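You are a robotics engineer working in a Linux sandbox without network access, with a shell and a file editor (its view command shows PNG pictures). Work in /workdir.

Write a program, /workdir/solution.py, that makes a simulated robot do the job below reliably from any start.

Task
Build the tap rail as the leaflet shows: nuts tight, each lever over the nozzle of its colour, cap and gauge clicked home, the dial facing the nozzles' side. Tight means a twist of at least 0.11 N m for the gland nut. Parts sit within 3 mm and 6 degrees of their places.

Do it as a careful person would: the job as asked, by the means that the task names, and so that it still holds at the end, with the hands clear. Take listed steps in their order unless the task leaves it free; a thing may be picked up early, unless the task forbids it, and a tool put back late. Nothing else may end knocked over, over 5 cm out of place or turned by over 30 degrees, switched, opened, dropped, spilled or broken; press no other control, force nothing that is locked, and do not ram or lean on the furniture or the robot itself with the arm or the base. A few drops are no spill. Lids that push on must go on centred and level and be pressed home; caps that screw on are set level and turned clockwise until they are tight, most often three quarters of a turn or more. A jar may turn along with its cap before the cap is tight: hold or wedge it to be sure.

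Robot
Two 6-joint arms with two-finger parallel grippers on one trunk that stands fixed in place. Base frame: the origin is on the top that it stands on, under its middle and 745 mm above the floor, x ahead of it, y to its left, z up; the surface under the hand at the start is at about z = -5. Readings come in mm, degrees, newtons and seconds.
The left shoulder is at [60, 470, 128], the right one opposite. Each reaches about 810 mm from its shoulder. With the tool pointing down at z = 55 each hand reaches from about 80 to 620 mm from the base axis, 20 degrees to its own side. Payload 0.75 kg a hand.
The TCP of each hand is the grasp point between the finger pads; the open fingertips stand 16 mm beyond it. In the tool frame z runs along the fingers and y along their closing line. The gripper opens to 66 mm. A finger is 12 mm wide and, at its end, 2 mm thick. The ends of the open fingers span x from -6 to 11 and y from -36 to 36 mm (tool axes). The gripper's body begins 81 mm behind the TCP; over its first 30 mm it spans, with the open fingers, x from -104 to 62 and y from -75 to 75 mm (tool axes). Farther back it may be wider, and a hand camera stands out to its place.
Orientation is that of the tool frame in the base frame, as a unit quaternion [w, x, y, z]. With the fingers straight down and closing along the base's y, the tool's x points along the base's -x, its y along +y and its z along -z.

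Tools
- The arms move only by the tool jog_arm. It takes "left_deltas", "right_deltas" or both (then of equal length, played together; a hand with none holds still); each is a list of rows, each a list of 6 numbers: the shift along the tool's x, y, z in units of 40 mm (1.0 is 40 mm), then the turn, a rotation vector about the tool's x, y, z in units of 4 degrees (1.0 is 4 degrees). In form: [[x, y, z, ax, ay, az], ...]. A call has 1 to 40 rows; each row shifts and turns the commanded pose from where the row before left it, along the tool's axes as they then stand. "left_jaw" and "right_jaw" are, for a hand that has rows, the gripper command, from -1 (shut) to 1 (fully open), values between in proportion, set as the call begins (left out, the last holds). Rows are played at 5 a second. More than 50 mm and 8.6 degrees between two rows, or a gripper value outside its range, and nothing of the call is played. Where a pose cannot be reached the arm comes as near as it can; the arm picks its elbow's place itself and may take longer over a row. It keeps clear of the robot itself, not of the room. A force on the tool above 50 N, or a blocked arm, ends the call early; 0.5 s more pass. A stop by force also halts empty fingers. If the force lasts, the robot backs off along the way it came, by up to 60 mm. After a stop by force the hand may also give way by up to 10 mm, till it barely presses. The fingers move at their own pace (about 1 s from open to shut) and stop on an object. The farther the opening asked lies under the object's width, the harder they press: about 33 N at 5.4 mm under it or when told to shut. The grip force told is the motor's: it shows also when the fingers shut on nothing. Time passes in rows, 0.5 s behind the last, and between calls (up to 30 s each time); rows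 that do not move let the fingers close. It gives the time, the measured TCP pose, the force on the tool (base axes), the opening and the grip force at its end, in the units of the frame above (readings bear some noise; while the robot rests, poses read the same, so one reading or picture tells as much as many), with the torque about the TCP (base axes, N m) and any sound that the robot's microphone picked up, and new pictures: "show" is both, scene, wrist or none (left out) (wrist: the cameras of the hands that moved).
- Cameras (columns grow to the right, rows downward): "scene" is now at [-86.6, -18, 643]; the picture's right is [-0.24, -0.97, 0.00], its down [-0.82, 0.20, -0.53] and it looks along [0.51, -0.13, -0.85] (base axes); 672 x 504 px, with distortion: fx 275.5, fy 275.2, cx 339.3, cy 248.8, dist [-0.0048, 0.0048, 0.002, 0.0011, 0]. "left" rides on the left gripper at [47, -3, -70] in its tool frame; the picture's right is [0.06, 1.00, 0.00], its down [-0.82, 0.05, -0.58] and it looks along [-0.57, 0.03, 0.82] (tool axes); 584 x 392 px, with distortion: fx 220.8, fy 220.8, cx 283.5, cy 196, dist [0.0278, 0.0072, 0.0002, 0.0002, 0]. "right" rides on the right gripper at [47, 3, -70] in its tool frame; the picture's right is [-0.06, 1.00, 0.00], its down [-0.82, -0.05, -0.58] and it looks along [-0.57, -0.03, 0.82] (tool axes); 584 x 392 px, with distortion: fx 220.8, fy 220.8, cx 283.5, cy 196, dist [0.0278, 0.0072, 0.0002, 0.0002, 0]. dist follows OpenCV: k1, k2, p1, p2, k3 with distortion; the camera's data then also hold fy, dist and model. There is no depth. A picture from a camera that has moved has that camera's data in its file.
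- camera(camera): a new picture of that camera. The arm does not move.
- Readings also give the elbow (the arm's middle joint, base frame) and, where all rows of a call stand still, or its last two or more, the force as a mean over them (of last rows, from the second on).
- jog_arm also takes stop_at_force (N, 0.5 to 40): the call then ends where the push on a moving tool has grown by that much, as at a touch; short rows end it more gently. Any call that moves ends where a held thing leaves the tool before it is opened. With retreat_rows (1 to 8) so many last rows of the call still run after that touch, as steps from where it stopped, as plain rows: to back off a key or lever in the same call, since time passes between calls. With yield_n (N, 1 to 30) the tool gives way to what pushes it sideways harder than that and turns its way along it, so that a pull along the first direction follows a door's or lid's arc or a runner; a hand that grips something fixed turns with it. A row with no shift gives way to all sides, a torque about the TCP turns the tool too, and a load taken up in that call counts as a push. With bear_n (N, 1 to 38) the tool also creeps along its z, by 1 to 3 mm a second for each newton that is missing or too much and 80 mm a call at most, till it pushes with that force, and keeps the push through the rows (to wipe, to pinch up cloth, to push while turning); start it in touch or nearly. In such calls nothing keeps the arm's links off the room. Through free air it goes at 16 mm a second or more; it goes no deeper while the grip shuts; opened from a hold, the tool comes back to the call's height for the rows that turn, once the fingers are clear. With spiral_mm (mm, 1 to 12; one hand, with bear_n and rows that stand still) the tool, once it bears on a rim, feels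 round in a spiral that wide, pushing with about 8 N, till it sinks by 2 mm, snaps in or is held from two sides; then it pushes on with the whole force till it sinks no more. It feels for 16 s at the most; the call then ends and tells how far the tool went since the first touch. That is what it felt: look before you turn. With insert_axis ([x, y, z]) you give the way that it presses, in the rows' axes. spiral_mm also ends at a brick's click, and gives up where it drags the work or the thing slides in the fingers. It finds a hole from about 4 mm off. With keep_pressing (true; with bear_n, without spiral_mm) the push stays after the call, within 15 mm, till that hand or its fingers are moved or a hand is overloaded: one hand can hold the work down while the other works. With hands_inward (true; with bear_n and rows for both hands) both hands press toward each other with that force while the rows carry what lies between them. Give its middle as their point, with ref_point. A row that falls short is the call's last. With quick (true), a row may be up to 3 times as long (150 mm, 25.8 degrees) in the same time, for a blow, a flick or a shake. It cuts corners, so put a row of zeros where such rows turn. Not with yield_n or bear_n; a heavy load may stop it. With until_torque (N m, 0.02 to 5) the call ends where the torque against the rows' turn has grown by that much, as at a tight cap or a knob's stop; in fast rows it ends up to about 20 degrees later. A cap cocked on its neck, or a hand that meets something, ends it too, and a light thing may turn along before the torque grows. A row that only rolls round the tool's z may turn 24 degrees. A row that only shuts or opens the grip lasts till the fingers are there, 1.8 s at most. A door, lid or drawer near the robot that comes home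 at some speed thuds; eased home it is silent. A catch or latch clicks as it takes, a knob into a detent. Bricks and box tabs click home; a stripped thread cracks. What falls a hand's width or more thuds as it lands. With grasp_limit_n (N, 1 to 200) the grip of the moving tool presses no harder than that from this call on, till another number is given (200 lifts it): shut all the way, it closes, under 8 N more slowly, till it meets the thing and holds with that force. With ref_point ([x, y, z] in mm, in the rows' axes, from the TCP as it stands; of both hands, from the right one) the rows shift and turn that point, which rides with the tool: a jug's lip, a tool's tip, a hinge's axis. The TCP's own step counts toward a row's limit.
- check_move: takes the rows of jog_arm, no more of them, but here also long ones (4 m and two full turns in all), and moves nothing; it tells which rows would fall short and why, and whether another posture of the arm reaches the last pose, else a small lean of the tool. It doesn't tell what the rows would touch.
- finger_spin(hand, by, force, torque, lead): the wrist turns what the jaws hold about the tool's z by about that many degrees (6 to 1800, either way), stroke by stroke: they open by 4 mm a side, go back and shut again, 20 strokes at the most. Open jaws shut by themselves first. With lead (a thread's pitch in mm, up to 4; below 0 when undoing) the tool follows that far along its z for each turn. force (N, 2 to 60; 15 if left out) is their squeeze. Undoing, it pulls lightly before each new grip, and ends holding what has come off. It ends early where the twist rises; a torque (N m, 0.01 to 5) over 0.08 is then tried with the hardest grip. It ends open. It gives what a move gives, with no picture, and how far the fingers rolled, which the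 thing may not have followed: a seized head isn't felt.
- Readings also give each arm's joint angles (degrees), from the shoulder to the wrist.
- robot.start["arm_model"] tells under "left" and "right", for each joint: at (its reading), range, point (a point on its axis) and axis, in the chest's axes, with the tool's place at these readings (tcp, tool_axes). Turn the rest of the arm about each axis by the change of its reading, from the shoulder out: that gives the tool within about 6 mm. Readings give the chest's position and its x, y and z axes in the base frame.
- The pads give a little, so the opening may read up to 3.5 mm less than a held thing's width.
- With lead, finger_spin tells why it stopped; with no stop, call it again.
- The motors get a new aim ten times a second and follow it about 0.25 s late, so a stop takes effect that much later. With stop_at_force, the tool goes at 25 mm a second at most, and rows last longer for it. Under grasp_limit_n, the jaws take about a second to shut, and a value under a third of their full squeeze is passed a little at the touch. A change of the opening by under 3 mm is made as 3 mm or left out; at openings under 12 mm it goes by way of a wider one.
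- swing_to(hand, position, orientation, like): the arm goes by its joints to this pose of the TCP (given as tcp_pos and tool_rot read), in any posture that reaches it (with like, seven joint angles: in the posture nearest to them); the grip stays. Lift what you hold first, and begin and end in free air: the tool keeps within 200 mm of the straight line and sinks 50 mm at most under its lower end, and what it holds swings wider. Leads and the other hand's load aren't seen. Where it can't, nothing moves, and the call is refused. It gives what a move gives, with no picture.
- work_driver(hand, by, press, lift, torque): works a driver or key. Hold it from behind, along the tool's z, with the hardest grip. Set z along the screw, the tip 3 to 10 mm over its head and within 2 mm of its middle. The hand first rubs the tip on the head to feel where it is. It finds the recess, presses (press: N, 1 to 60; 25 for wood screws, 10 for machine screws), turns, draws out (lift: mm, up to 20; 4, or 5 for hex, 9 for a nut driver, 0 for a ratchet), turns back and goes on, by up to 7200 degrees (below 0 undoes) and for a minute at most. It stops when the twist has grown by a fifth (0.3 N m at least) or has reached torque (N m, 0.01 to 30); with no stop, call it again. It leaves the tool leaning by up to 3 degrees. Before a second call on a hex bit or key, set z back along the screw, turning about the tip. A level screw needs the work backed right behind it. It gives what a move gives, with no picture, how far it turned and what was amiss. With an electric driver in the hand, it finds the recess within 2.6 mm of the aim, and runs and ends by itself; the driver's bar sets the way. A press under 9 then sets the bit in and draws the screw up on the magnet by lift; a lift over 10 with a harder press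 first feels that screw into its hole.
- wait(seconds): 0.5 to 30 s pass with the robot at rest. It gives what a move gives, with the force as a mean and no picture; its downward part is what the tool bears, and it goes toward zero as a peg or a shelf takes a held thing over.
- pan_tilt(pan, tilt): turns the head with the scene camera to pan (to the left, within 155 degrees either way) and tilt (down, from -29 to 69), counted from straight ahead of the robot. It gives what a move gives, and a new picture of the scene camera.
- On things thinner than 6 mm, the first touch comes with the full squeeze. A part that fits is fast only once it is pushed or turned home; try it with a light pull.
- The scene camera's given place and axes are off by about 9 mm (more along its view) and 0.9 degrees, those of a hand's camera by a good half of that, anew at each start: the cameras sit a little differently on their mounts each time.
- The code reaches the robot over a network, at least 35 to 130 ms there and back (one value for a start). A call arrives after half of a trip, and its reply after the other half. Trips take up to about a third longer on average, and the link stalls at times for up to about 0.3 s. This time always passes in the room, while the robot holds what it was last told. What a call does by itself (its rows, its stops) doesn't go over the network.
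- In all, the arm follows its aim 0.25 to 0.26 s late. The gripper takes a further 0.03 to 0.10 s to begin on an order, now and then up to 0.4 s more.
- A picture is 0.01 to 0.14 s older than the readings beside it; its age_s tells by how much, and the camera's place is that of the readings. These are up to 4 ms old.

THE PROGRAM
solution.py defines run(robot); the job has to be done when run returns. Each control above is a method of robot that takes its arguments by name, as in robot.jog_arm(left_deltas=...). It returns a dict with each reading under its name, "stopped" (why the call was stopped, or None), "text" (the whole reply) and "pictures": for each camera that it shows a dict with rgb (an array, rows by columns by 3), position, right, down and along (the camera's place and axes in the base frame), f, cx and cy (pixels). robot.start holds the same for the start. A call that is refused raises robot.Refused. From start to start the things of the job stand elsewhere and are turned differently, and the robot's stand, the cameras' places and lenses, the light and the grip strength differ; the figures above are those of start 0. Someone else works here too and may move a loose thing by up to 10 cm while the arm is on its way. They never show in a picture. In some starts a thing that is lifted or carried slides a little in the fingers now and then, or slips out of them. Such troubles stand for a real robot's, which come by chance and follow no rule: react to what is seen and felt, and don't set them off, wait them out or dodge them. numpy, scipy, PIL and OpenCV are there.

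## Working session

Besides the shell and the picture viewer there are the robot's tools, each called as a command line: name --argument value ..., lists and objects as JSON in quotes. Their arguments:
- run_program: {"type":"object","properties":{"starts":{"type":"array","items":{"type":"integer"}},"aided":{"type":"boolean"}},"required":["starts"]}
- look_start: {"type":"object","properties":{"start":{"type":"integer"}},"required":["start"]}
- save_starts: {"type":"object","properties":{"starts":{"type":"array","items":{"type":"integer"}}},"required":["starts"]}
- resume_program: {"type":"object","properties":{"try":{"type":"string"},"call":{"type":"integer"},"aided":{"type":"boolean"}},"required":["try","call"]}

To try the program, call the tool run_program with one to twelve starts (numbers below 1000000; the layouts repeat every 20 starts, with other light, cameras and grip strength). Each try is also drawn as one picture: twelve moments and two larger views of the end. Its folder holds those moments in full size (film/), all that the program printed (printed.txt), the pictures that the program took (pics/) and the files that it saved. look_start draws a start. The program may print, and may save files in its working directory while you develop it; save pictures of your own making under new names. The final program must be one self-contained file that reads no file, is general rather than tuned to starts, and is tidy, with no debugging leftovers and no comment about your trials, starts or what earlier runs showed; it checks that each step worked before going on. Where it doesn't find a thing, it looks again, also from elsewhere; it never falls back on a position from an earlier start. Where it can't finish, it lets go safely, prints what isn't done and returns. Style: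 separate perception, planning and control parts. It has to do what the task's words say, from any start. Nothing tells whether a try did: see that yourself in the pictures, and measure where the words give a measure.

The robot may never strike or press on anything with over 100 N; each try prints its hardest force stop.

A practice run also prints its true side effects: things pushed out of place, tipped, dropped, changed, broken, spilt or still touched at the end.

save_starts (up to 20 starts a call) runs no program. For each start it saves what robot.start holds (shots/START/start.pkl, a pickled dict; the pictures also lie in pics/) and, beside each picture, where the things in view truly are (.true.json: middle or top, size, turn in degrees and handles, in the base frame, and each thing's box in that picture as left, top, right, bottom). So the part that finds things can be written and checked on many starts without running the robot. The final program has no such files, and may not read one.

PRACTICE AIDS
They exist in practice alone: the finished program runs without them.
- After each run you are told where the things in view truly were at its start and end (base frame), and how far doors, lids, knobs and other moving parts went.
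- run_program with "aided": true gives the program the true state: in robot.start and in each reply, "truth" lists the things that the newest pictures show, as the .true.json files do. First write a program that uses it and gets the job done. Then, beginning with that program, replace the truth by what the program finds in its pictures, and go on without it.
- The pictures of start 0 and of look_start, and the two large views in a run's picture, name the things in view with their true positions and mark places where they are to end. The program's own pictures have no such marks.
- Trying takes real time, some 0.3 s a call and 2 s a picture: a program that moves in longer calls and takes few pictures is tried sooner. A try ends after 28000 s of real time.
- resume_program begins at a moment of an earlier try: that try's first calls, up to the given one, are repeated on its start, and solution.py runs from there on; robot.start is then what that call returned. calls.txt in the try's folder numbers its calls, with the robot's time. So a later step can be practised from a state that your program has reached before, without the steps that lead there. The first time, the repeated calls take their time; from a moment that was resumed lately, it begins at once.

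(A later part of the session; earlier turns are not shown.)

```bash
cd /workdir && ls && wc -l src/* dev/* && cat src/00_head.py src/10_geometry.py src/20_shape.py src/25_models.py
```

```text
dev
layouts.txt
pics
runs
shots
solution.py
src
start0
v
     9 src/00_head.py
    82 src/10_geometry.py
   115 src/20_shape.py
   140 src/25_models.py
   101 src/30_linkage.py
   221 src/40_view.py
   110 src/45_survey.py
    61 src/50_bench.py
    69 src/60_paths.py
   155 src/70_arm.py
    84 src/80_hand.py
     5 dev/build.sh
    43 dev/c2.py
   268 dev/cal.pkl
    14 dev/cal2.pkl
    32 dev/common.py
    23 dev/e1.py
    26 dev/e2.py
    37 dev/e3.py
    36 dev/e4.py
    31 dev/e5.py
    25 dev/e6.py
    57 dev/explib.py
   107 dev/fitcore.py
    21 dev/kin.py
    16 dev/logbot.py
    30 dev/m1.py
    12 dev/m10.py
    32 dev/m11.py
    22 dev/m12.py
     9 dev/m13.py
    20 dev/m14.py
    26 dev/m2.py
    13 dev/m3.py
    22 dev/m4.py
    32 dev/m5.py
     7 dev/m6.py
    19 dev/m7.py
    36 dev/m8.py
    52 dev/m9.py
     3 dev/rail_geo.pkl
     8 dev/t.py
    16 dev/viewlog.py
  2247 total
import collections
import copy
import itertools
import math

import cv2
import numpy as np
from scipy.optimize import least_squares
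from scipy.spatial.transform import Rotation
# ----------------------------------------------------------------------------
# Geometry. Lengths are in mm, angles in degrees, poses are 4 x 4 matrices.
# ----------------------------------------------------------------------------

X, Y, Z = np.eye(3)


def unit(v):
    v = np.asarray(v, float)
    return v / np.maximum(np.linalg.norm(v, axis=-1, keepdims=True), 1e-12)


def rotation(vector):
    """Rotation matrix of a rotation vector in degrees."""
    return cv2.Rodrigues(np.radians(np.asarray(vector, float)))[0]


def rotation_vector(matrix):
    return Rotation.from_matrix(matrix[:3, :3]).as_rotvec(degrees=True)


def pose(position=(0, 0, 0), matrix=None):
    result = np.eye(4)
    result[:3, 3] = position
    if matrix is not None:
        result[:3, :3] = matrix
    return result


def shift(x, y, z):
    return pose((x, y, z))


def turn(axis, angle):
    return pose(matrix=rotation(np.asarray(axis, float) * angle))


def inverse(p):
    return pose(-p[:3, :3].T @ p[:3, 3], p[:3, :3].T)


def apply(p, points):
    return np.asarray(points, float) @ p[:3, :3].T + p[:3, 3]


def nudge(p, step):
    """The pose shifted by step[:3] and turned about its own origin by step[3:]."""
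    return pose(p[:3, 3] + step[:3], rotation(step[3:]) @ p[:3, :3])


def difference(p, reference):
    """The step that nudges reference onto p."""
    return np.r_[p[:3, 3] - reference[:3, 3], rotation_vector(p[:3, :3] @ reference[:3, :3].T)]


def angle_between(a, b):
    return math.degrees(math.acos(float(np.clip(unit(a) @ unit(b), -1, 1))))


def alignment(a, b):
    """The smallest rotation that takes direction a to direction b."""
    axis = np.cross(a, b)
    if np.linalg.norm(axis) < 1e-9:
        axis = np.cross(a, X if abs(unit(a)[0]) < 0.9 else Y)
    return rotation(unit(axis) * angle_between(a, b))


def heading(direction):
    return math.degrees(math.atan2(direction[1], direction[0]))


def wrap(angle, period=360.0):
    return (angle + period / 2) % period - period / 2


def distance(a, b):
    return float(np.linalg.norm(np.asarray(a, float) - np.asarray(b, float)))


def level(p, z=0.0):
    """The upright pose at height z with the same place and heading."""
    return pose((*p[:2, 3], z), rotation(Z * heading(p[:3, 0])))


class Shape:
    """A rigid thing made of frusta and boxes, with the edges that a camera sees of it.

    An edge is a row of points, each with its step along the edge and a polarity:
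    1 where the left of the edge, seen from outside, is the darker side, 0 where
    that isn't known.
    """

    def __init__(self):
        self.points, self.steps = np.zeros((0, 3)), np.zeros((0, 3))
        self.polarity = np.zeros(0)
        self.cone_frames, self.cones = np.zeros((0, 4, 4)), np.zeros((0, 5))
        self.box_frames, self.boxes = np.zeros((0, 4, 4)), np.zeros((0, 3))

    def edge(self, points, steps, polarity=0):
        self.points = np.vstack([self.points, points])
        self.steps = np.vstack([self.steps, steps])
        self.polarity = np.r_[self.polarity, np.broadcast_to(polarity, len(points))]

    def line(self, a, b, count, polarity=0):
        a, step = np.array(a, float), np.subtract(b, a) / count
        self.edge(a + np.outer(np.arange(count) + 0.5, step), np.tile(step, (count, 1)), polarity)

    def loop(self, corners, counts, polarity=0):
        for a, b, count in zip(corners, np.roll(corners, -1, axis=0), itertools.cycle(counts)):
            if count:
                self.line(a, b, count, polarity)

    def rectangle(self, low, high, z, counts, polarity=0):
        (x0, y0), (x1, y1) = low, high
        self.loop([(x0, y0, z), (x1, y0, z), (x1, y1, z), (x0, y1, z)], counts, polarity)

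    def ring(self, radius, z, count, polarity=0, frame=np.eye(4)):
        t = (np.arange(count) + 0.5) * 2 * np.pi / count
        points = np.c_[radius * np.cos(t), radius * np.sin(t), np.full(count, z)]
        steps = np.c_[-np.sin(t), np.cos(t), 0 * t] * 2 * np.pi * radius / count
        self.edge(apply(frame, points), steps @ frame[:3, :3].T, polarity)

    def cone(self, r0, z0, r1, z1, count=0, frame=np.eye(4)):
        """A frustum about the frame's z, with count points on each side of its silhouette."""
        self.cone_frames = np.vstack([self.cone_frames, [frame]])
        self.cones = np.vstack([self.cones, [r0, z0, r1, z1, count]])

    def box(self, low, high, frame=np.eye(4)):
        middle = frame @ pose(np.add(low, high) / 2)
        self.box_frames = np.vstack([self.box_frames, [middle]])
        self.boxes = np.vstack([self.boxes, np.subtract(high, low) / 2])

    def add(self, other, frame=np.eye(4), edges=True):
        if edges:
            self.edge(apply(frame, other.points), other.steps @ frame[:3, :3].T, other.polarity)
        self.cone_frames = np.vstack([self.cone_frames, frame @ other.cone_frames])
        self.cones = np.vstack([self.cones, other.cones * [1, 1, 1, 1, edges]])
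        self.box_frames = np.vstack([self.box_frames, frame @ other.box_frames])
        self.boxes = np.vstack([self.boxes, other.boxes])
        return self

    def outline(self, eye):
        """Points, steps and polarities of all edges and silhouettes, hidden or not."""
        points, steps = [self.points], [self.steps]
        for frame, (r0, z0, r1, z1, count) in zip(self.cone_frames, self.cones):
            if not count:
                continue
            e = (eye - frame[:3, 3]) @ frame[:3, :3]
            at_eye = r0 + (r1 - r0) * (e[2] - z0) / (z1 - z0)
            spread = math.acos(max(-1, min(1, at_eye / max(math.hypot(e[0], e[1]), 1e-6))))
            for angle in math.atan2(e[1], e[0]) + np.array([spread, -spread]):
                out = np.array([math.cos(angle), math.sin(angle), 0])
                step = ((r1 - r0) * out + (z1 - z0) * Z) / count
                row = r0 * out + z0 * Z + np.outer(np.arange(count) + 0.5, step)
                points.append(apply(frame, row))
                steps.append(np.tile(frame[:3, :3] @ step, (int(count), 1)))
        points = np.vstack(points)
        polarity = np.r_[self.polarity, np.zeros(len(points) - len(self.polarity))]
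        return points, np.vstack(steps), polarity

    @staticmethod
    def _local(frames, points):
        return (np.reshape(points, (1, -1, 3)) - frames[:, None, :3, 3]) @ frames[:, :3, :3]

    def hides(self, points, eye, skin=0.25):
        """Which points the solids hide from the eye."""
        p = self._local(self.box_frames, points)
        d = self._local(self.box_frames, eye) - p + 1e-9
        half = self.boxes[:, None] - skin
        a, b = (-half - p) / d, (half - p) / d
        hidden = (np.minimum(a, b).max(2).clip(0) < np.maximum(a, b).min(2).clip(None, 1)).any(0)

        p = self._local(self.cone_frames, points)
        d = self._local(self.cone_frames, eye) - p + 1e-9
        r0, z0, r1, z1 = self.cones.T[:4, :, None]
        a, b = (z0 + skin - p[..., 2]) / d[..., 2], (z1 - skin - p[..., 2]) / d[..., 2]
        enter, leave = np.minimum(a, b).clip(0), np.maximum(a, b).clip(None, 1)
        slope = (r1 - r0) / (z1 - z0)
        radius, growth = r0 - skin + slope * (p[..., 2] - z0), slope * d[..., 2]
        a = d[..., 0] ** 2 + d[..., 1] ** 2 - growth ** 2 + 1e-9
        b = p[..., 0] * d[..., 0] + p[..., 1] * d[..., 1] - radius * growth
        c = p[..., 0] ** 2 + p[..., 1] ** 2 - radius ** 2
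        nearest = np.minimum(np.maximum(-b / a, enter), leave)
        inside = np.any([(a * t + 2 * b) * t + c < 0 for t in (enter, nearest, leave)], axis=0)
        return hidden | (inside & (enter < leave)).any(0)

    def clearance(self, points):
        """Distance of each point from the nearest solid, below zero inside it."""
        q = np.abs(self._local(self.box_frames, points)) - self.boxes[:, None]
        boxes = np.linalg.norm(q.clip(0), axis=2) + q.max(2).clip(None, 0)
        p = self._local(self.cone_frames, points)
        r0, z0, r1, z1 = self.cones.T[:4, :, None]
        along = np.maximum(z0 - p[..., 2], p[..., 2] - z1)
        radius = r0 + (r1 - r0) * ((p[..., 2] - z0) / (z1 - z0)).clip(0, 1)
        across = np.hypot(p[..., 0], p[..., 1]) - radius
        cones = np.hypot(along.clip(0), across.clip(0)) + np.maximum(along, across).clip(None, 0)
        return np.vstack([boxes, cones]).min(0, initial=1e3)


# ----------------------------------------------------------------------------
# The things of the job. The rail's frame has x from the spigot to the socket,
# the nozzles toward -y, and its origin under the middle of the plate.
# ----------------------------------------------------------------------------

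BOSSES = (-66.0, 0.0, 66.0)
SPIGOT, SOCKET = -120.0, 120.0
BAR_TOP, BOSS_TOP, SPIGOT_TOP, SOCKET_TOP = 28.1, 54.0, 45.0, 44.6
BOARD_TOP = 10.0


def rail_shape():
    s = Shape()
    s.box((-145.3, -38.3, 0), (145.3, 38.3, 7.2))
    s.rectangle((-145.3, -38.3), (145.3, 38.3), 7.2, [24, 8])
    s.box((-137.3, -14.9, 7.2), (137.3, 14.9, BAR_TOP))
    s.rectangle((-137.3, -14.9), (137.3, 14.9), BAR_TOP, [48, 8])
    for x in BOSSES:
        boss, nozzle = shift(x, 0, 0), shift(x, 0, 19.5) @ turn(X, 90)
        s.cone(15, BAR_TOP, 15, 46.2, 3, boss)
        s.cone(12.6, 46.2, 12.6, BOSS_TOP, 2, boss)
        s.ring(15, BAR_TOP, 20, 0, boss)
        s.ring(15, 46.2, 16, 0, boss)
        s.ring(12.6, BOSS_TOP, 20, 0, boss)
        s.ring(10.75, BOSS_TOP, 28, 1, boss)
        s.cone(8.1, 14.9, 8.1, 21, 1, nozzle)
        s.ring(8.1, 21, 10, 0, nozzle)
        s.cone(4.5, 21, 4.5, 39.2, 5, nozzle)
    s.cone(4.5, 14.9, 4.5, 39.2, 5, shift(-100, 0, 19.5) @ turn(X, -90))
    spigot, socket = shift(SPIGOT, 0, 0), shift(SOCKET, 0, 0)
    s.cone(10, BAR_TOP, 10, 33, 1, spigot)
    s.cone(6, 33, 6, SPIGOT_TOP, 3, spigot)
    s.ring(10, 33, 20, 0, spigot)
    s.ring(3.2, SPIGOT_TOP, 12, 1, spigot)
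    s.cone(11, BAR_TOP, 11, SOCKET_TOP, 4, socket)
    s.ring(11, BAR_TOP, 20, 0, socket)
    s.ring(11, SOCKET_TOP, 20, 0, socket)
    s.ring(6.9, SOCKET_TOP, 18, 1, socket)
    return s


PLUG_HOLDERS = [(x, 76.0, 17.4, 10.4, 26.0) for x in (-65.4, 0, 65.4)]
GAUGE_HOLDERS = [(0, 60.6, 14.0, 6.9, 25.0)]


def board_shape(holders):
    """A parts board with its wooden border and its holder rings."""
    s = Shape()
    s.box((-100, -110, 0), (100, 110, BOARD_TOP))
    s.rectangle((-100, -110), (100, 110), BOARD_TOP, [24])
    s.rectangle((-93.8, -103.8), (93.8, 103.8), BOARD_TOP, [24])
    for x, y, outer, inner, top in holders:
        s.cone(outer, BOARD_TOP, outer, top, 0, shift(x, y, 0))
        s.ring(outer, top, 18, 0, shift(x, y, 0))
        s.ring(inner, top, 12, 1, shift(x, y, 0))
    return s


def leaflet_shape():
    """The leaflet: a sheet that leans back from its front edge, and the stand behind it."""
    s, lean = Shape(), turn(X, -27)
    s.box((-210, 0, 0), (210, 30, 297), lean)
    s.box((-210, 90, 0), (210, 193, 170))
    s.loop(apply(lean, [(-210, 0, 0), (210, 0, 0), (210, 0, 297), (-210, 0, 297)]), [30, 20], -1)
    return s


def robot_shape():
    """What stands of the robot on the table: the head's pole and the arms' feet."""
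    s = Shape()
    s.cone(62, -10, 62, 25)
    s.cone(40, 25, 40, 650)
    for y in (-470, 470):
        s.box((-140, y - 110, -10), (176, y + 110, 4))
        s.cone(104, 0, 104, 22, 0, shift(60, y, 0))
        s.cone(76, 22, 76, 165, 0, shift(60, y, 0))
    return s


def plug_shape():
    s = Shape()
    s.cone(8.2, 0, 10.1, 24.3, 8)
    s.cone(6, 24.3, 6, 45, 7)
    s.box((-4, -4, 45), (4, 4, 55))
    for radius, z, count in (8.2, 0, 18), (10.1, 24.3, 24), (6, 24.3, 10), (6, 45, 14):
        s.ring(radius, z, count)
    s.rectangle((-4, -4), (4, 4), 55, [4])
    for x, y in itertools.product((-4, 4), repeat=2):
        s.line((x, y, 45), (x, y, 55), 4)
    return s


def nut_shape():
    s = Shape()
    s.cone(18, 0, 18, 14, 4)
    s.ring(18, 0, 32)
    s.ring(17.2, 14, 36)
    s.ring(6.3, 14, 20, 1)
    s.ring(13, 0, 24, 1, turn(X, 180))
    return s


def cap_shape():
    s = Shape()
    s.cone(10.5, 0, 10.5, 16, 6)
    s.cone(10.5, 16, 6, 20)
    s.ring(10.5, 0, 24)
    s.ring(10.5, 16, 24)
    return s


def lever_shape():
    """A lever, with its square hole about z and its handle toward -y."""
    s = Shape()
    s.box((-9.8, -10, 0), (9.8, 11, 14))
    s.box((-6.4, -45, 0), (6.4, -10, 14))
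    side = [(9.8, 11), (9.8, -7.7), (5.8, -14.6), (6.7, -45)]
    plan = side + [(-x, y) for x, y in side[::-1]]
    for z in (0, 14):
        s.loop([(x, y, z) for x, y in plan], [7, 3, 10, 5, 10, 3, 7, 7])
    for frame in shift(0, 0, 14), turn(Y, 180):
        s.loop(apply(frame, [(-4.2, -4.2, 0), (4.2, -4.2, 0), (4.2, 4.2, 0), (-4.2, 4.2, 0)]), [4], 1)
    return s


def gauge_shape():
    """The gauge, with z from the tip of its stem upward and its dial toward -y."""
    s, body = Shape(), shift(0, 0, 51.3) @ turn(X, -90)
    s.cone(23.8, -11, 23.8, 11, 5, body)
    s.cone(24.8, -11, 24.8, -8, 0, body)
    s.ring(24.8, -11, 44, 0, body)
    s.ring(23.8, 11, 44, 0, body)
    s.cone(6, 0, 6, 16, 6)
    s.cone(9, 16, 9, 24, 4)
    s.cone(5, 24, 5, 28)
    for radius, z, count in (6, 0, 12), (9, 16, 16), (9, 24, 16):
        s.ring(radius, z, count)
    return s
```

```bash
cd /workdir && cat src/30_linkage.py src/40_view.py
```

```text
# ----------------------------------------------------------------------------
# The robot: its joints, and the outline and bulk of its hands.
# ----------------------------------------------------------------------------

DOWN = np.diag([-1.0, 1.0, -1.0])
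FULL_OPENING = 66.0
FINGERTIP = 17.5
PAD_X = 3.0


class Linkage:
    """One arm's waist, shoulder, elbow, forearm roll, wrist pitch and wrist roll."""

    LINKS = [(0, 0, 0), (0, 0, 0), (60, 0, 300), (0, 0, 0), (0, 0, 300), (0, 0, 0)]
    AXES = [Z, Y, Y, Z, Y, Z]
    HAND = 199.7
    LOW = np.array([-150, -70, 32, -120, 14, -168])
    HIGH = np.array([150, 64, 168, 120, 120, 168])

    def __init__(self, side):
        self.sign = 1 if side == "right" else -1
        self.shoulder = np.array([60.0, -470.0 * self.sign, 128.0])

    def frames(self, joints):
        frame, result = pose(self.shoulder), []
        for link, axis, angle in zip(self.LINKS, self.AXES, joints):
            frame = frame @ pose(link, rotation(axis * angle))
            result.append(frame)
        return result

    def tool(self, joints):
        return self.frames(joints)[-1] @ shift(0, 0, self.HAND)

    def joints(self, tool):
        """The joint angles, elbow up, that bring the tool to this pose or as near as can be."""
        wrist = apply(tool, (0, 0, -self.HAND)) - self.shoulder
        upper, lower = math.hypot(60, 300), 300.0
        span = min(np.linalg.norm(wrist), upper + lower - 1e-6)
        crank = math.degrees(math.atan2(60, 300))
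        inner = math.acos(np.clip((upper ** 2 + span ** 2 - lower ** 2) / (2 * upper * span), -1, 1))
        outer = math.acos(np.clip((span ** 2 - upper ** 2 - lower ** 2) / (2 * upper * lower), -1, 1))
        waist = heading(wrist)
        shoulder = math.degrees(math.atan2(math.hypot(*wrist[:2]), wrist[2]) - inner) - crank
        elbow = math.degrees(outer) + crank
        m = (rotation(Z * waist) @ rotation(Y * (shoulder + elbow))).T @ tool[:3, :3]
        return np.array([waist, shoulder, elbow, heading(m[:2, 2]), angle_between(m[:, 2], Z),
                         heading((-m[2, 0], m[2, 1]))])

    def margin(self, joints):
        """How many degrees the joints are inside the range that is used."""
        return float(np.minimum(joints - self.LOW, self.HIGH - joints).min())

    def jacobian(self, joints):
        """The tool's shift (mm) and turn (degrees) for each degree of each joint."""
        frames = self.frames(joints)
        axes = np.array([frame[:3, :3] @ axis for frame, axis in zip(frames, self.AXES)])
        levers = apply(frames[-1], (0, 0, self.HAND)) - np.array(frames)[:, :3, 3]
        return np.c_[np.radians(np.cross(axes, levers)), axes].T

    def sag(self, joints):
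        """The moment of the arm's weight on each joint, as a share of that at full stretch."""
        pitch = np.radians([joints[1], joints[1] + joints[2]])
        frames = self.frames(joints)
        hand = frames[-1][:3, 2]
        forward = hand @ rotation(Z * joints[0])[:, 0]
        elbow = 0.85 * np.sin(pitch[1]) + 0.15 * forward
        return np.array([0, 0.6 * np.sin(pitch[0] + 0.18) + 0.4 * elbow, elbow, 0,
                         np.cross(hand, -Z) @ frames[4][:3, 1], 0])


def finger_corners(opening, side):
    """Corners of a finger as its camera sees them: outer edge, the tip's two ends, inner edge."""
    corners = np.array([(14.5, 12.6, -12), (8.4, -0.1, 17.5), (-1.9, -0.1, 17.6), (-19.5, 4.2, -38)])
    return (corners + Y * 0.51 * opening) * [1, side, 1]


def finger_outline(opening):
    shape = Shape()
    for side in (1, -1):
        outer, front, back, inner = finger_corners(opening, side)
        shape.line(outer, front, 16, side)
        shape.line(front, back, 5, side)
        shape.line(back, inner, 26, side)
    return shape


def hand_balls(opening):
    """Rows of x, y, z and radius in the tool frame that stand for the fingers and the gripper."""
    balls = []
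    for z in (17.5, 13, 8, 2, -5, -13, -22, -32, -44, -56, -70):
        back, front, thick = (np.interp(-z, [-17.5, 12, 48], v) for v in
                              ([-3, -12, -27], [9, 16, 28], [2.5, 12.6, 24]))
        for x in np.linspace(back, front, 3 if z > 0 else 5):
            for y in itertools.product((-1, 1), (0.51 * opening, 0.51 * opening + thick)):
                balls.append((x, y[0] * y[1], z, 0 if z > 0 else 1.5))
    balls += [(x, y, -93, 14) for x in (-12, 12) for y in range(-66, 67, 22)]
    balls += [(50, 0, -80, 19), (35, 0, -112, 16), (-55, 0, -115, 16), (0, 0, -135, 42), (0, 0, -195, 46)]
    balls += [(x, y, z, 21) for x, z in ((-80, -132), (-106, -124)) for y in (-18, 18)]
    return np.array(balls, float)


# ----------------------------------------------------------------------------
# Perception: pictures, and the fitting of a shape's edges to them.
# ----------------------------------------------------------------------------

def stated_camera_pose(picture):
    u, _, vt = np.linalg.svd(np.c_[picture["right"], picture["down"], picture["along"]])
    return pose(picture["position"], u @ vt)


class View:
    """A picture with its lens, the camera's pose and a mask of what the fingers cover."""

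    def __init__(self, picture, camera_pose=None):
        self.pose = stated_camera_pose(picture) if camera_pose is None else camera_pose
        self.focal = np.array([picture["f"], picture.get("fy", picture["f"])], float)
        self.centre = np.array([picture["cx"], picture["cy"]], float)
        self.distortion = np.array(picture.get("dist", np.zeros(5)), float)
        self.rgb = np.asarray(picture["rgb"])
        self.size = np.array(self.rgb.shape[1::-1])
        self.covered = np.zeros(self.rgb.shape[:2], bool)
        self.image = cv2.GaussianBlur(self.rgb.astype(np.float32), (0, 0), 0.6)
        steps = np.linalg.norm(np.diff(self.image[:self.size[1] // 3:3], axis=1), axis=2)
        self.noise = max(float(np.median(steps)), 1.0)

    def seen_from(self, camera_pose):
        other = copy.copy(self)
        other.pose = camera_pose
        return other

    @property
    def eye(self):
        return self.pose[:3, 3]

    def local(self, points):
        return (points - self.eye) @ self.pose[:3, :3]

    def project(self, points):
        p = self.local(np.asarray(points, float))
        depth = np.maximum(p[..., 2], 1e-3)
        x, y = np.clip(p[..., 0] / depth, -2.5, 2.5), np.clip(p[..., 1] / depth, -2.5, 2.5)
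        k1, k2, p1, p2, k3 = self.distortion
        r = x * x + y * y
        gain = 1 + r * (k1 + r * (k2 + r * k3))
        gain = np.maximum(gain, 0.6)
        bent = [x * gain + 2 * p1 * x * y + p2 * (r + 2 * x * x),
                y * gain + 2 * p2 * x * y + p1 * (r + 2 * y * y)]
        return np.stack(bent, -1) * self.focal + self.centre

    def on_plane(self, pixels, z):
        """Where the rays through these pixels meet the level plane at height z."""
        lens = np.array([[self.focal[0], 0, self.centre[0]], [0, self.focal[1], self.centre[1]], Z])
        flat = cv2.undistortPoints(np.array(pixels, float).reshape(-1, 1, 2), lens, self.distortion)
        rays = np.c_[flat.reshape(-1, 2), np.ones(len(flat))] @ self.pose[:3, :3].T
        return self.eye + rays * ((z - self.eye[2]) / np.minimum(rays[:, 2], -1e-3))[:, None]

    def shows(self, pixels):
        inside = np.all((pixels >= 2) & (pixels <= self.size - 3), axis=-1)
        index = np.clip(np.rint(pixels), 0, self.size - 1).astype(int)
        return inside & ~self.covered[index[..., 1], index[..., 0]]

    def sample(self, pixels, image=None):
        image = self.image if image is None else image
        return cv2.remap(image, pixels.astype(np.float32), None, cv2.INTER_LINEAR,
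                         borderMode=cv2.BORDER_REPLICATE)

    def nearest_edges(self, pixels, normals, polarity, reach):
        """Offset along each normal to the likeliest edge within reach, and trust in it (0..1)."""
        offsets = np.arange(-math.ceil(reach * 2) - 2, math.ceil(reach * 2) + 3) * 0.5
        tangents = normals[:, ::-1] * [-1, 1]
        line = pixels[:, None] + offsets[:, None] * normals[:, None]
        left, middle, right = (self.sample(line + k * tangents[:, None]) for k in (-1, 0, 1))
        profile = (left + middle + right) / 3
        change = profile[:, 2:] - profile[:, :-2]
        across = np.linalg.norm(change, axis=2)
        along = np.linalg.norm(right - left, axis=2)[:, 2:-2] / 2
        before, peak, after = across[:, :-2], across[:, 1:-1], across[:, 2:]
        offsets = offsets[2:-2]
        valid = (peak >= before) & (peak > after) & (change.sum(2)[:, 1:-1] * polarity[:, None] >= 0)
        trust = valid * np.clip((peak / self.noise - 1.5) / 3.5, 0, 1)
        trust *= np.clip(2 - 3 * along / (peak + 1e-6), 0, 1)
        merit = trust * peak ** 0.4 * np.exp(-(offsets / reach) ** 2)
        best = np.arange(len(pixels)), merit.argmax(1)
        curve = np.minimum(before[best] - 2 * peak[best] + after[best], -1e-6)
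        return offsets[best[1]] + 0.25 * (before[best] - after[best]) / curve * valid[best], trust[best]


Edges = collections.namedtuple("Edges", "pixels jacobian offset trust length")
Fit = collections.namedtuple("Fit", "pose support length information")

WIDE = (12, 9, 7, 5, 3.5, 2.5, 2, 1.5)
NEAR = (6, 4, 3, 2, 1.5)
FINE = (3, 2, 1.5)


def visible_outline(shape, place, view, clutter=None):
    """The shape's edge points that the view should show: place, pixel, normal, length, polarity."""
    eye = apply(inverse(place), view.eye)
    points, steps, polarity = shape.outline(eye)
    world = apply(place, points)
    pixels = view.project(world)
    keep = np.flatnonzero(view.shows(pixels))
    keep = keep[~shape.hides(points[keep], eye)] if len(keep) else keep
    if clutter is not None and len(keep):
        keep = keep[~clutter.hides(world[keep], view.eye)]
    step = (view.project(apply(place, points[keep] + 0.1 * steps[keep])) - pixels[keep]) * 10
    normals = unit(step)[:, ::-1] * [-1, 1]
    return world[keep], pixels[keep], normals, np.linalg.norm(step, axis=1), polarity[keep]


def match_edges(shape, place, view, reach, clutter=None):
    world, pixels, normals, length, polarity = visible_outline(shape, place, view, clutter)
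    if not len(world):
        return Edges(pixels, np.zeros((0, 6)), length, length, length)
    offset, trust = view.nearest_edges(pixels, normals, polarity, reach)
    p = view.local(world)
    flat = normals * view.focal / p[:, 2:]
    by_shift = np.c_[flat, -(flat * p[:, :2]).sum(1) / p[:, 2]] @ view.pose[:3, :3].T
    by_turn = np.radians(np.cross(world - place[:3, 3], by_shift))
    return Edges(pixels, np.c_[by_shift, by_turn], offset, trust, np.minimum(length, 5.0))


def spread(sigmas, frame=np.eye(4)):
    """Information matrix of a pose known to these sigmas (3 shifts, 3 turns) along a frame's axes."""
    axes = np.kron(np.eye(2), frame[:3, :3])
    return axes @ np.diag(1 / np.square(np.array(sigmas, float))) @ axes.T


def fit(shape, views, start, prior, reaches=NEAR, clutter=None, anchor=None):
    """Moves the shape from start till its edges lie on those in the views.

    prior is the information with which the shape is held at anchor (start if left out).
    The support is the share of the visible outline that then has an edge under it.
    """
    place, anchor = start, start if anchor is None else anchor
    for reach in reaches:
        parts = [match_edges(shape, place, view, reach, clutter) for view in views]
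        edges = Edges(*(np.concatenate(column) for column in zip(*parts)))
        pull, step = prior @ difference(place, anchor), np.zeros(6)
        scale = 0.3 * reach
        for _ in range(4):
            miss = edges.offset - edges.jacobian @ step
            weight = edges.trust * edges.length / 8 / (scale ** 2 + miss ** 2)
            information = edges.jacobian.T @ (weight[:, None] * edges.jacobian)
            step = np.linalg.solve(information + prior, edges.jacobian.T @ (weight * edges.offset) - pull)
        place = nudge(place, step)
    agree = edges.trust * np.clip(2 - 1.6 * np.abs(edges.offset - edges.jacobian @ step), 0, 1)
    length = edges.length.sum()
    return Fit(place, float(agree @ edges.length / max(length, 1.0)), float(length), information)


def mask_fingers(view, tool, opening):
    """Marks what the fingers may cover in a hand's view."""
    mask = np.zeros(view.covered.shape, np.uint8)
    for side in (1, -1):
        outer, front, back, inner = view.project(apply(tool, finger_corners(opening, side)))
        below = back + (inner - back) * 4
        beside = outer + (side * 2000, -60)
        polygon = [outer, front, back, below, (beside[0], below[1]), beside]
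        cv2.fillPoly(mask, [np.rint(polygon).astype(np.int32)], 1)
    view.covered = cv2.dilate(mask, np.ones((7, 7), np.uint8)) > 0


class EdgeMap:
    """For each of eight directions, how surely an edge runs that way near each pixel."""

    def __init__(self, view, tolerance):
        dx, dy = (cv2.Sobel(view.image, cv2.CV_32F, *d) / 8 for d in ((1, 0), (0, 1)))
        doubled = (dx * dx - dy * dy).sum(2) + 2j * (dx * dy).sum(2)
        size = np.sqrt(np.abs(doubled)).astype(np.float32)
        crest = size > 0.6 * cv2.dilate(size, np.ones((3, 3), np.uint8))
        strength = np.clip((size / view.noise - 1.2) / 3, 0, 1) * crest * ~view.covered
        disc = cv2.getStructuringElement(cv2.MORPH_ELLIPSE, (2 * tolerance + 1,) * 2)
        layers = []
        for k in range(8):
            agree = np.cos(np.angle(doubled) - k * np.pi / 4).clip(0) ** 3
            layer = cv2.dilate((strength * agree).astype(np.float32), disc)
            layers.append(cv2.GaussianBlur(layer, (0, 0), 0.4 + 0.5 * tolerance))
        layers = np.array(layers)
        self.view, self.layers = view, layers - 0.5 * layers.mean(0)

    def sweep(self, shape, place, shifts, most=150):
        """For the shape at each of these shifts from place: edge found, and outline in view (px)."""
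        view = self.view
        eye = apply(inverse(place), view.eye)
        points, steps, _ = shape.outline(eye)
        keep = np.flatnonzero(~shape.hides(points, eye))
        stride = math.ceil(len(keep) / most)
        points, steps = apply(place, points[keep[::stride]]), steps[keep[::stride]] @ place[:3, :3].T
        step = view.project(points + steps / 2) - view.project(points - steps / 2)
        layer = np.rint(np.arctan2(step[:, 0], -step[:, 1]) * 8 / np.pi).astype(int) % 8
        pixels = view.project(points + shifts[:, None])
        weight = view.shows(pixels) * np.minimum(np.linalg.norm(step, axis=1), 6.0) * stride
        index = np.clip(np.rint(pixels), 0, view.size - 1).astype(int)
        return (self.layers[layer, index[..., 1], index[..., 0]] * weight).sum(1), weight.sum(1)


def grid(half_x, half_y, step):
    """Level shifts that cover a rectangle."""
    xs, ys = (np.arange(-(half // step), half // step + 1) * step for half in (half_x, half_y))
    return np.array([(x, y, 0.0) for x in xs for y in ys])


def likely_places(shape, maps, places, shifts, count, apart=8.0):
    """The best poses among all the places under all the shifts, by the edges that they explain."""
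    found = []
    for place in places:
        edge, outline = np.sum([m.sweep(shape, place, shifts) for m in maps], axis=0)
        score = edge / (outline + 0.25 * outline.max() + 1)
        for _ in range(min(count, 3)):
            best = score.argmax()
            found.append((score[best], pose(shifts[best]) @ place))
            score[np.linalg.norm(shifts - shifts[best], axis=1) < apart] = -1
    chosen = []
    for _, place in sorted(found, key=lambda item: -item[0]):
        if all(np.abs(difference(place, other)).max() > apart for other in chosen):
            chosen.append(place)
            if len(chosen) == count:
                break
    return chosen
```

```bash
cd /workdir && cat src/45_survey.py src/50_bench.py src/60_paths.py
```

```text
def carry(lever):
    """Maps a shift and turn at one point to those at the point that lies lever away."""
    result = np.eye(6)
    result[:3, 3:] = np.radians(np.cross(np.eye(3), lever)).T
    return result


class Calibration:
    """How an arm's true joints and its camera's true mount differ from the stated ones."""

    DOUBT = np.r_[[2.0] * 6, 0.6, 0.6, 0.3, 7.0, 5.0, 7.0, 0.6, 0.6, 0.6]
    YIELDING = [1, 2, 4]

    def __init__(self, linkage, stated_mount):
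        self.linkage, self.stated_mount = linkage, stated_mount
        self.values = np.zeros(len(self.DOUBT))

    @property
    def mount(self):
        return nudge(self.stated_mount, self.values[9:])

    def joint_errors(self, joints):
        """Each joint's error for each unit of the first nine values: its offset and its sag."""
        return np.c_[np.eye(6), np.diag(self.linkage.sag(joints))[:, self.YIELDING]]

    def true(self, read):
        return read + self.joint_errors(read) @ self.values[:9]

    def read(self, true):
        guess = true - self.values[:6]
        return guess + true - self.true(guess)

    def camera(self, read):
        return self.linkage.tool(self.true(read)) @ self.mount


class Landmark:
    """Something that stands level on the table, with how far its pose is in doubt."""

    def __init__(self, shape, place, doubt):
        self.shape, self.pose, self.guess, self.doubt = shape, place, place, np.array(doubt, float)


Sighting = collections.namedtuple("Sighting", "calibration joints landmark seen weight")


class Survey:
    """Finds the arms' calibrations and the landmarks' poses that best explain all sightings."""

    def __init__(self, calibrations):
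        self.calibrations, self.landmarks, self.sightings = list(calibrations), [], []
        self.covariance = np.diag(np.concatenate([c.DOUBT for c in self.calibrations]) ** 2)

    def add(self, calibration, joints, landmark, view, found):
        """Takes in the fit of a landmark, or of the hand's own fingers if landmark is None."""
        floor = [0.3, 0.2, 0.7, 0.3, 0.3, 0.3] if landmark is None else [0.15] * 3 + [0.08] * 3
        covariance = np.linalg.inv(found.information + 1e-6 * np.eye(6)) + np.diag(floor) ** 2
        axes = np.kron(np.eye(2), view.pose[:3, :3])
        weight = axes.T @ np.linalg.inv(covariance) @ axes
        if landmark is not None and landmark not in self.landmarks:
            self.landmarks.append(landmark)
        self.sightings.append(Sighting(calibration, joints, landmark, inverse(view.pose) @ found.pose, weight))
        for _ in range(4):
            self._improve()

    def _columns(self, item):
        if isinstance(item, Calibration):
            return 15 * self.calibrations.index(item) + np.arange(15)
        first = 15 * len(self.calibrations) + 1 + 3 * self.landmarks.index(item)
        return np.array([first, first + 1, 15 * len(self.calibrations), first + 2])

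    def _linearise(self, sighting, size):
        """A sighting's error, its derivatives by all unknowns, and its weight."""
        calibration, slope = sighting.calibration, np.zeros((6, size))
        columns, tool, target = self._columns(calibration), np.eye(4), np.eye(4)
        if sighting.landmark is not None:
            joints = calibration.true(sighting.joints)
            tool, target = calibration.linkage.tool(joints), sighting.landmark.pose
            slope[:, columns[:9]] = (carry(target[:3, 3] - tool[:3, 3]) @ calibration.linkage.jacobian(joints)
                                     @ calibration.joint_errors(sighting.joints))
            slope[:, self._columns(sighting.landmark)] = -np.eye(6)[:, [0, 1, 2, 5]]
        camera = tool @ calibration.mount
        slope[:, columns[9:]] = carry(target[:3, 3] - camera[:3, 3]) @ np.kron(np.eye(2), tool[:3, :3])
        axes = np.kron(np.eye(2), camera[:3, :3])
        return difference(camera @ sighting.seen, target), slope, axes @ sighting.weight @ axes.T

    def _improve(self):
        size = 15 * len(self.calibrations) + 1 + 3 * len(self.landmarks)
        normal, pull = np.eye(size) * 1e-6, np.zeros(size)
        priors = [(c, c.values, c.DOUBT) for c in self.calibrations]
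        priors += [(m, difference(m.pose, m.guess)[[0, 1, 2, 5]], m.doubt) for m in self.landmarks]
        for item, off, doubt in priors:
            columns = self._columns(item)
            normal[columns, columns] += doubt ** -2
            pull[columns] += off / doubt ** 2
        for sighting in self.sightings:
            error, slope, weight = self._linearise(sighting, size)
            weight = weight / math.sqrt(1 + error @ weight @ error / 12)
            normal += slope.T @ weight @ slope
            pull += slope.T @ weight @ error
        self.covariance = np.linalg.inv(normal)
        step = -self.covariance @ pull
        for calibration in self.calibrations:
            calibration.values = calibration.values + step[self._columns(calibration)]
        for landmark in self.landmarks:
            x, y, z, yaw = step[self._columns(landmark)]
            landmark.pose = nudge(landmark.pose, np.array([x, y, z, 0, 0, yaw]))
            landmark.pose[2, 3] = self.landmarks[0].pose[2, 3]


RAIL = rail_shape()


def find_large(shape, edges, middle, half_size, yaws):
    """Fits of a large thing anywhere in a rectangle of the table, the best first."""
    places = [pose((*middle, 0), rotation(Z * yaw)) for yaw in yaws]
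    starts = likely_places(shape, [edges], places, grid(*half_size, 8), 6, apart=12)
    if yaws[-1] - yaws[0] > 170:
        starts += [start @ turn(Z, 180) for start in starts]
    fits = [fit(shape, [edges.view], start, spread([20, 20, 4, 1, 1, 6]), (4, 3, 2.5, 2, 1.5)) for start in starts]
    return sorted(fits, key=lambda found: -found.support)


def find_near(shape, view, guess, reach, yaws=(-4, 0, 4), clutter=None):
    """The best fit of a large thing that stands within about reach mm of guess."""
    edges, starts = EdgeMap(view, 3), []
    for yaw in yaws:
        starts += likely_places(shape, [edges], [guess @ turn(Z, yaw)], grid(reach, reach, 3), 1)
    fits = [fit(shape, [view], start, spread([8, 8, 8, 2, 2, 2]), WIDE[2:], clutter) for start in starts]
    return max(fits, key=lambda found: found.support)


def find_fingers(view, opening):
    """Where the fingers stand in a view whose camera is placed in the tool's frame."""
    shape, prior = finger_outline(opening), spread([7, 7, 7, 0.6, 0.6, 0.6])
    fits = [fit(shape, [view], shift(x, 0, 0), prior, (24, 18, 14) + WIDE) for x in (0, -8, 8)]
    return max(fits, key=lambda found: found.support)


class Bench:
    """What is known of the things on the table."""

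    def __init__(self, rail, boards, leaflet):
        self.rail, self.boards, self.leaflet = rail, boards, leaflet
        self.parts = []

    @property
    def table(self):
        return self.rail.pose[2, 3]

    def obstacles(self, without=()):
        result = robot_shape()
        result.box((-2000, -2000, self.table - 100), (2000, 2000, self.table))
        for thing in [self.rail, self.leaflet, *self.boards.values(), *self.parts]:
            if thing not in without and thing.pose is not None:
                result.add(thing.shape, thing.pose, edges=False)
        return result


def first_look(view):
    """The rail, the boards and the leaflet as the head's camera shows them."""
    edges, half_turn, doubt = EdgeMap(view, 2), range(0, 180, 5), [25, 25, 10, 4]
    boards = {}
    for side, y, holders in ("left", 290, PLUG_HOLDERS), ("right", -290, GAUGE_HOLDERS):
        shape = board_shape(holders)
        boards[side] = Landmark(shape, level(find_large(shape, edges, (300, y), (200, 200), half_turn)[0].pose), doubt)
    rail = find_large(RAIL, edges, (290, 0), (180, 240), half_turn)[0]
    leaflet = find_large(leaflet_shape(), edges, (480, 0), (160, 240), range(-130, -49, 3))[0]
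    return Bench(Landmark(RAIL, level(rail.pose), doubt), boards, Landmark(leaflet_shape(), level(leaflet.pose), doubt))


# ----------------------------------------------------------------------------
# Planning: free ways for an arm, places to look from, and grasps.
# ----------------------------------------------------------------------------

def straight_path(linkage, joints, tool):
    start = linkage.tool(joints)
    step = difference(tool, start)
    count = math.ceil(max(np.linalg.norm(step[:3]) / 8, np.linalg.norm(step[3:]) / 4, 1))
    return [linkage.joints(nudge(start, step * (k + 1) / count)) for k in range(count)]


def polar(linkage, joints):
    """A posture as waist angle, the wrist's reach and height, and the hand's three angles."""
    wrist = linkage.frames(joints)[4][:3, 3] - linkage.shoulder
    return np.array([joints[0], math.hypot(*wrist[:2]), wrist[2], joints[3], joints[[1, 2, 4]].sum(), joints[5]])


def from_polar(linkage, values):
    waist, reach, height, forearm, pitch, roll = values
    reach = min(reach, math.sqrt(594 ** 2 - height ** 2))
    wrist = linkage.shoulder + rotation(Z * waist) @ (reach, 0, height)
    _, shoulder, elbow = linkage.joints(pose(wrist - Z * linkage.HAND, DOWN))[:3]
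    return np.array([waist, shoulder, elbow, forearm, np.clip(pitch - shoulder - elbow, 14, 120), roll])


class Space:
    """The room that is left for one arm, with its fingers at some opening and what they hold."""

    def __init__(self, linkage, obstacles, opening, load=np.zeros((0, 3))):
        self.linkage, self.obstacles = linkage, obstacles
        self.balls = np.vstack([hand_balls(opening), np.c_[load, np.zeros(len(load))]])

    def gap(self, joints):
        frames = self.linkage.frames(joints)
        hand = apply(frames[-1] @ shift(0, 0, self.linkage.HAND), self.balls[:, :3])
        forearm = apply(frames[3], np.outer([130, 190, 250], Z))
        radii = np.r_[self.balls[:, 3], 35, 35, 40]
        return float((self.obstacles.clearance(np.vstack([hand, forearm])) - radii).min())

    def route(self, start, end, margin=14.0):
        """The lowest way from one posture to another that keeps clear, or the one that comes nearest to it."""
        a, b = polar(self.linkage, start), polar(self.linkage, end)
        first, last = min(self.gap(start), margin) - 1, min(self.gap(end), margin) - 1
        best, best_lack = None, np.inf
        for rise, inward in (0, 0), (25, 0), (55, 0), (90, 0), (90, 110), (140, 60), (140, 200), (200, 200):
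            over = [np.r_[p[0], max(p[1] - inward, min(p[1], 260)), min(max(a[2], b[2]) + rise, 430), p[3:]]
                    for p in (a, b)]
            path, corners = [], [a] + (over if rise else []) + [b]
            for p, q in zip(corners, corners[1:]):
                count = math.ceil(np.abs((q - p) / [2.5, 18, 12, 7, 5, 12]).max() + 1e-6)
                path += [from_polar(self.linkage, p + (q - p) * (k + 1) / count) for k in range(count)]
            path[-1] = end
            index = np.arange(len(path))
            wanted = np.minimum(np.minimum(first + 4 * (index + 1), last + 4 * index[::-1]), margin)
            lack = max(want - self.gap(joints) for want, joints in zip(wanted, path))
            if lack <= 0:
                return path
            if lack < best_lack:
                best, best_lack = path, lack
        return best if best_lack < margin / 2 else None


def viewpoint(mount, target, yaw, away, lean=(0, 0), dip=14.0):
    """The tool pose whose camera, away mm from target, sees it dip degrees off the tool's axis."""
    matrix = rotation(np.r_[lean, 0]) @ rotation(Z * yaw) @ DOWN
    sight = matrix @ (-math.sin(math.radians(dip)), 0, math.cos(math.radians(dip)))
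    return pose(target - away * sight - matrix @ mount[:3, 3], matrix)
```

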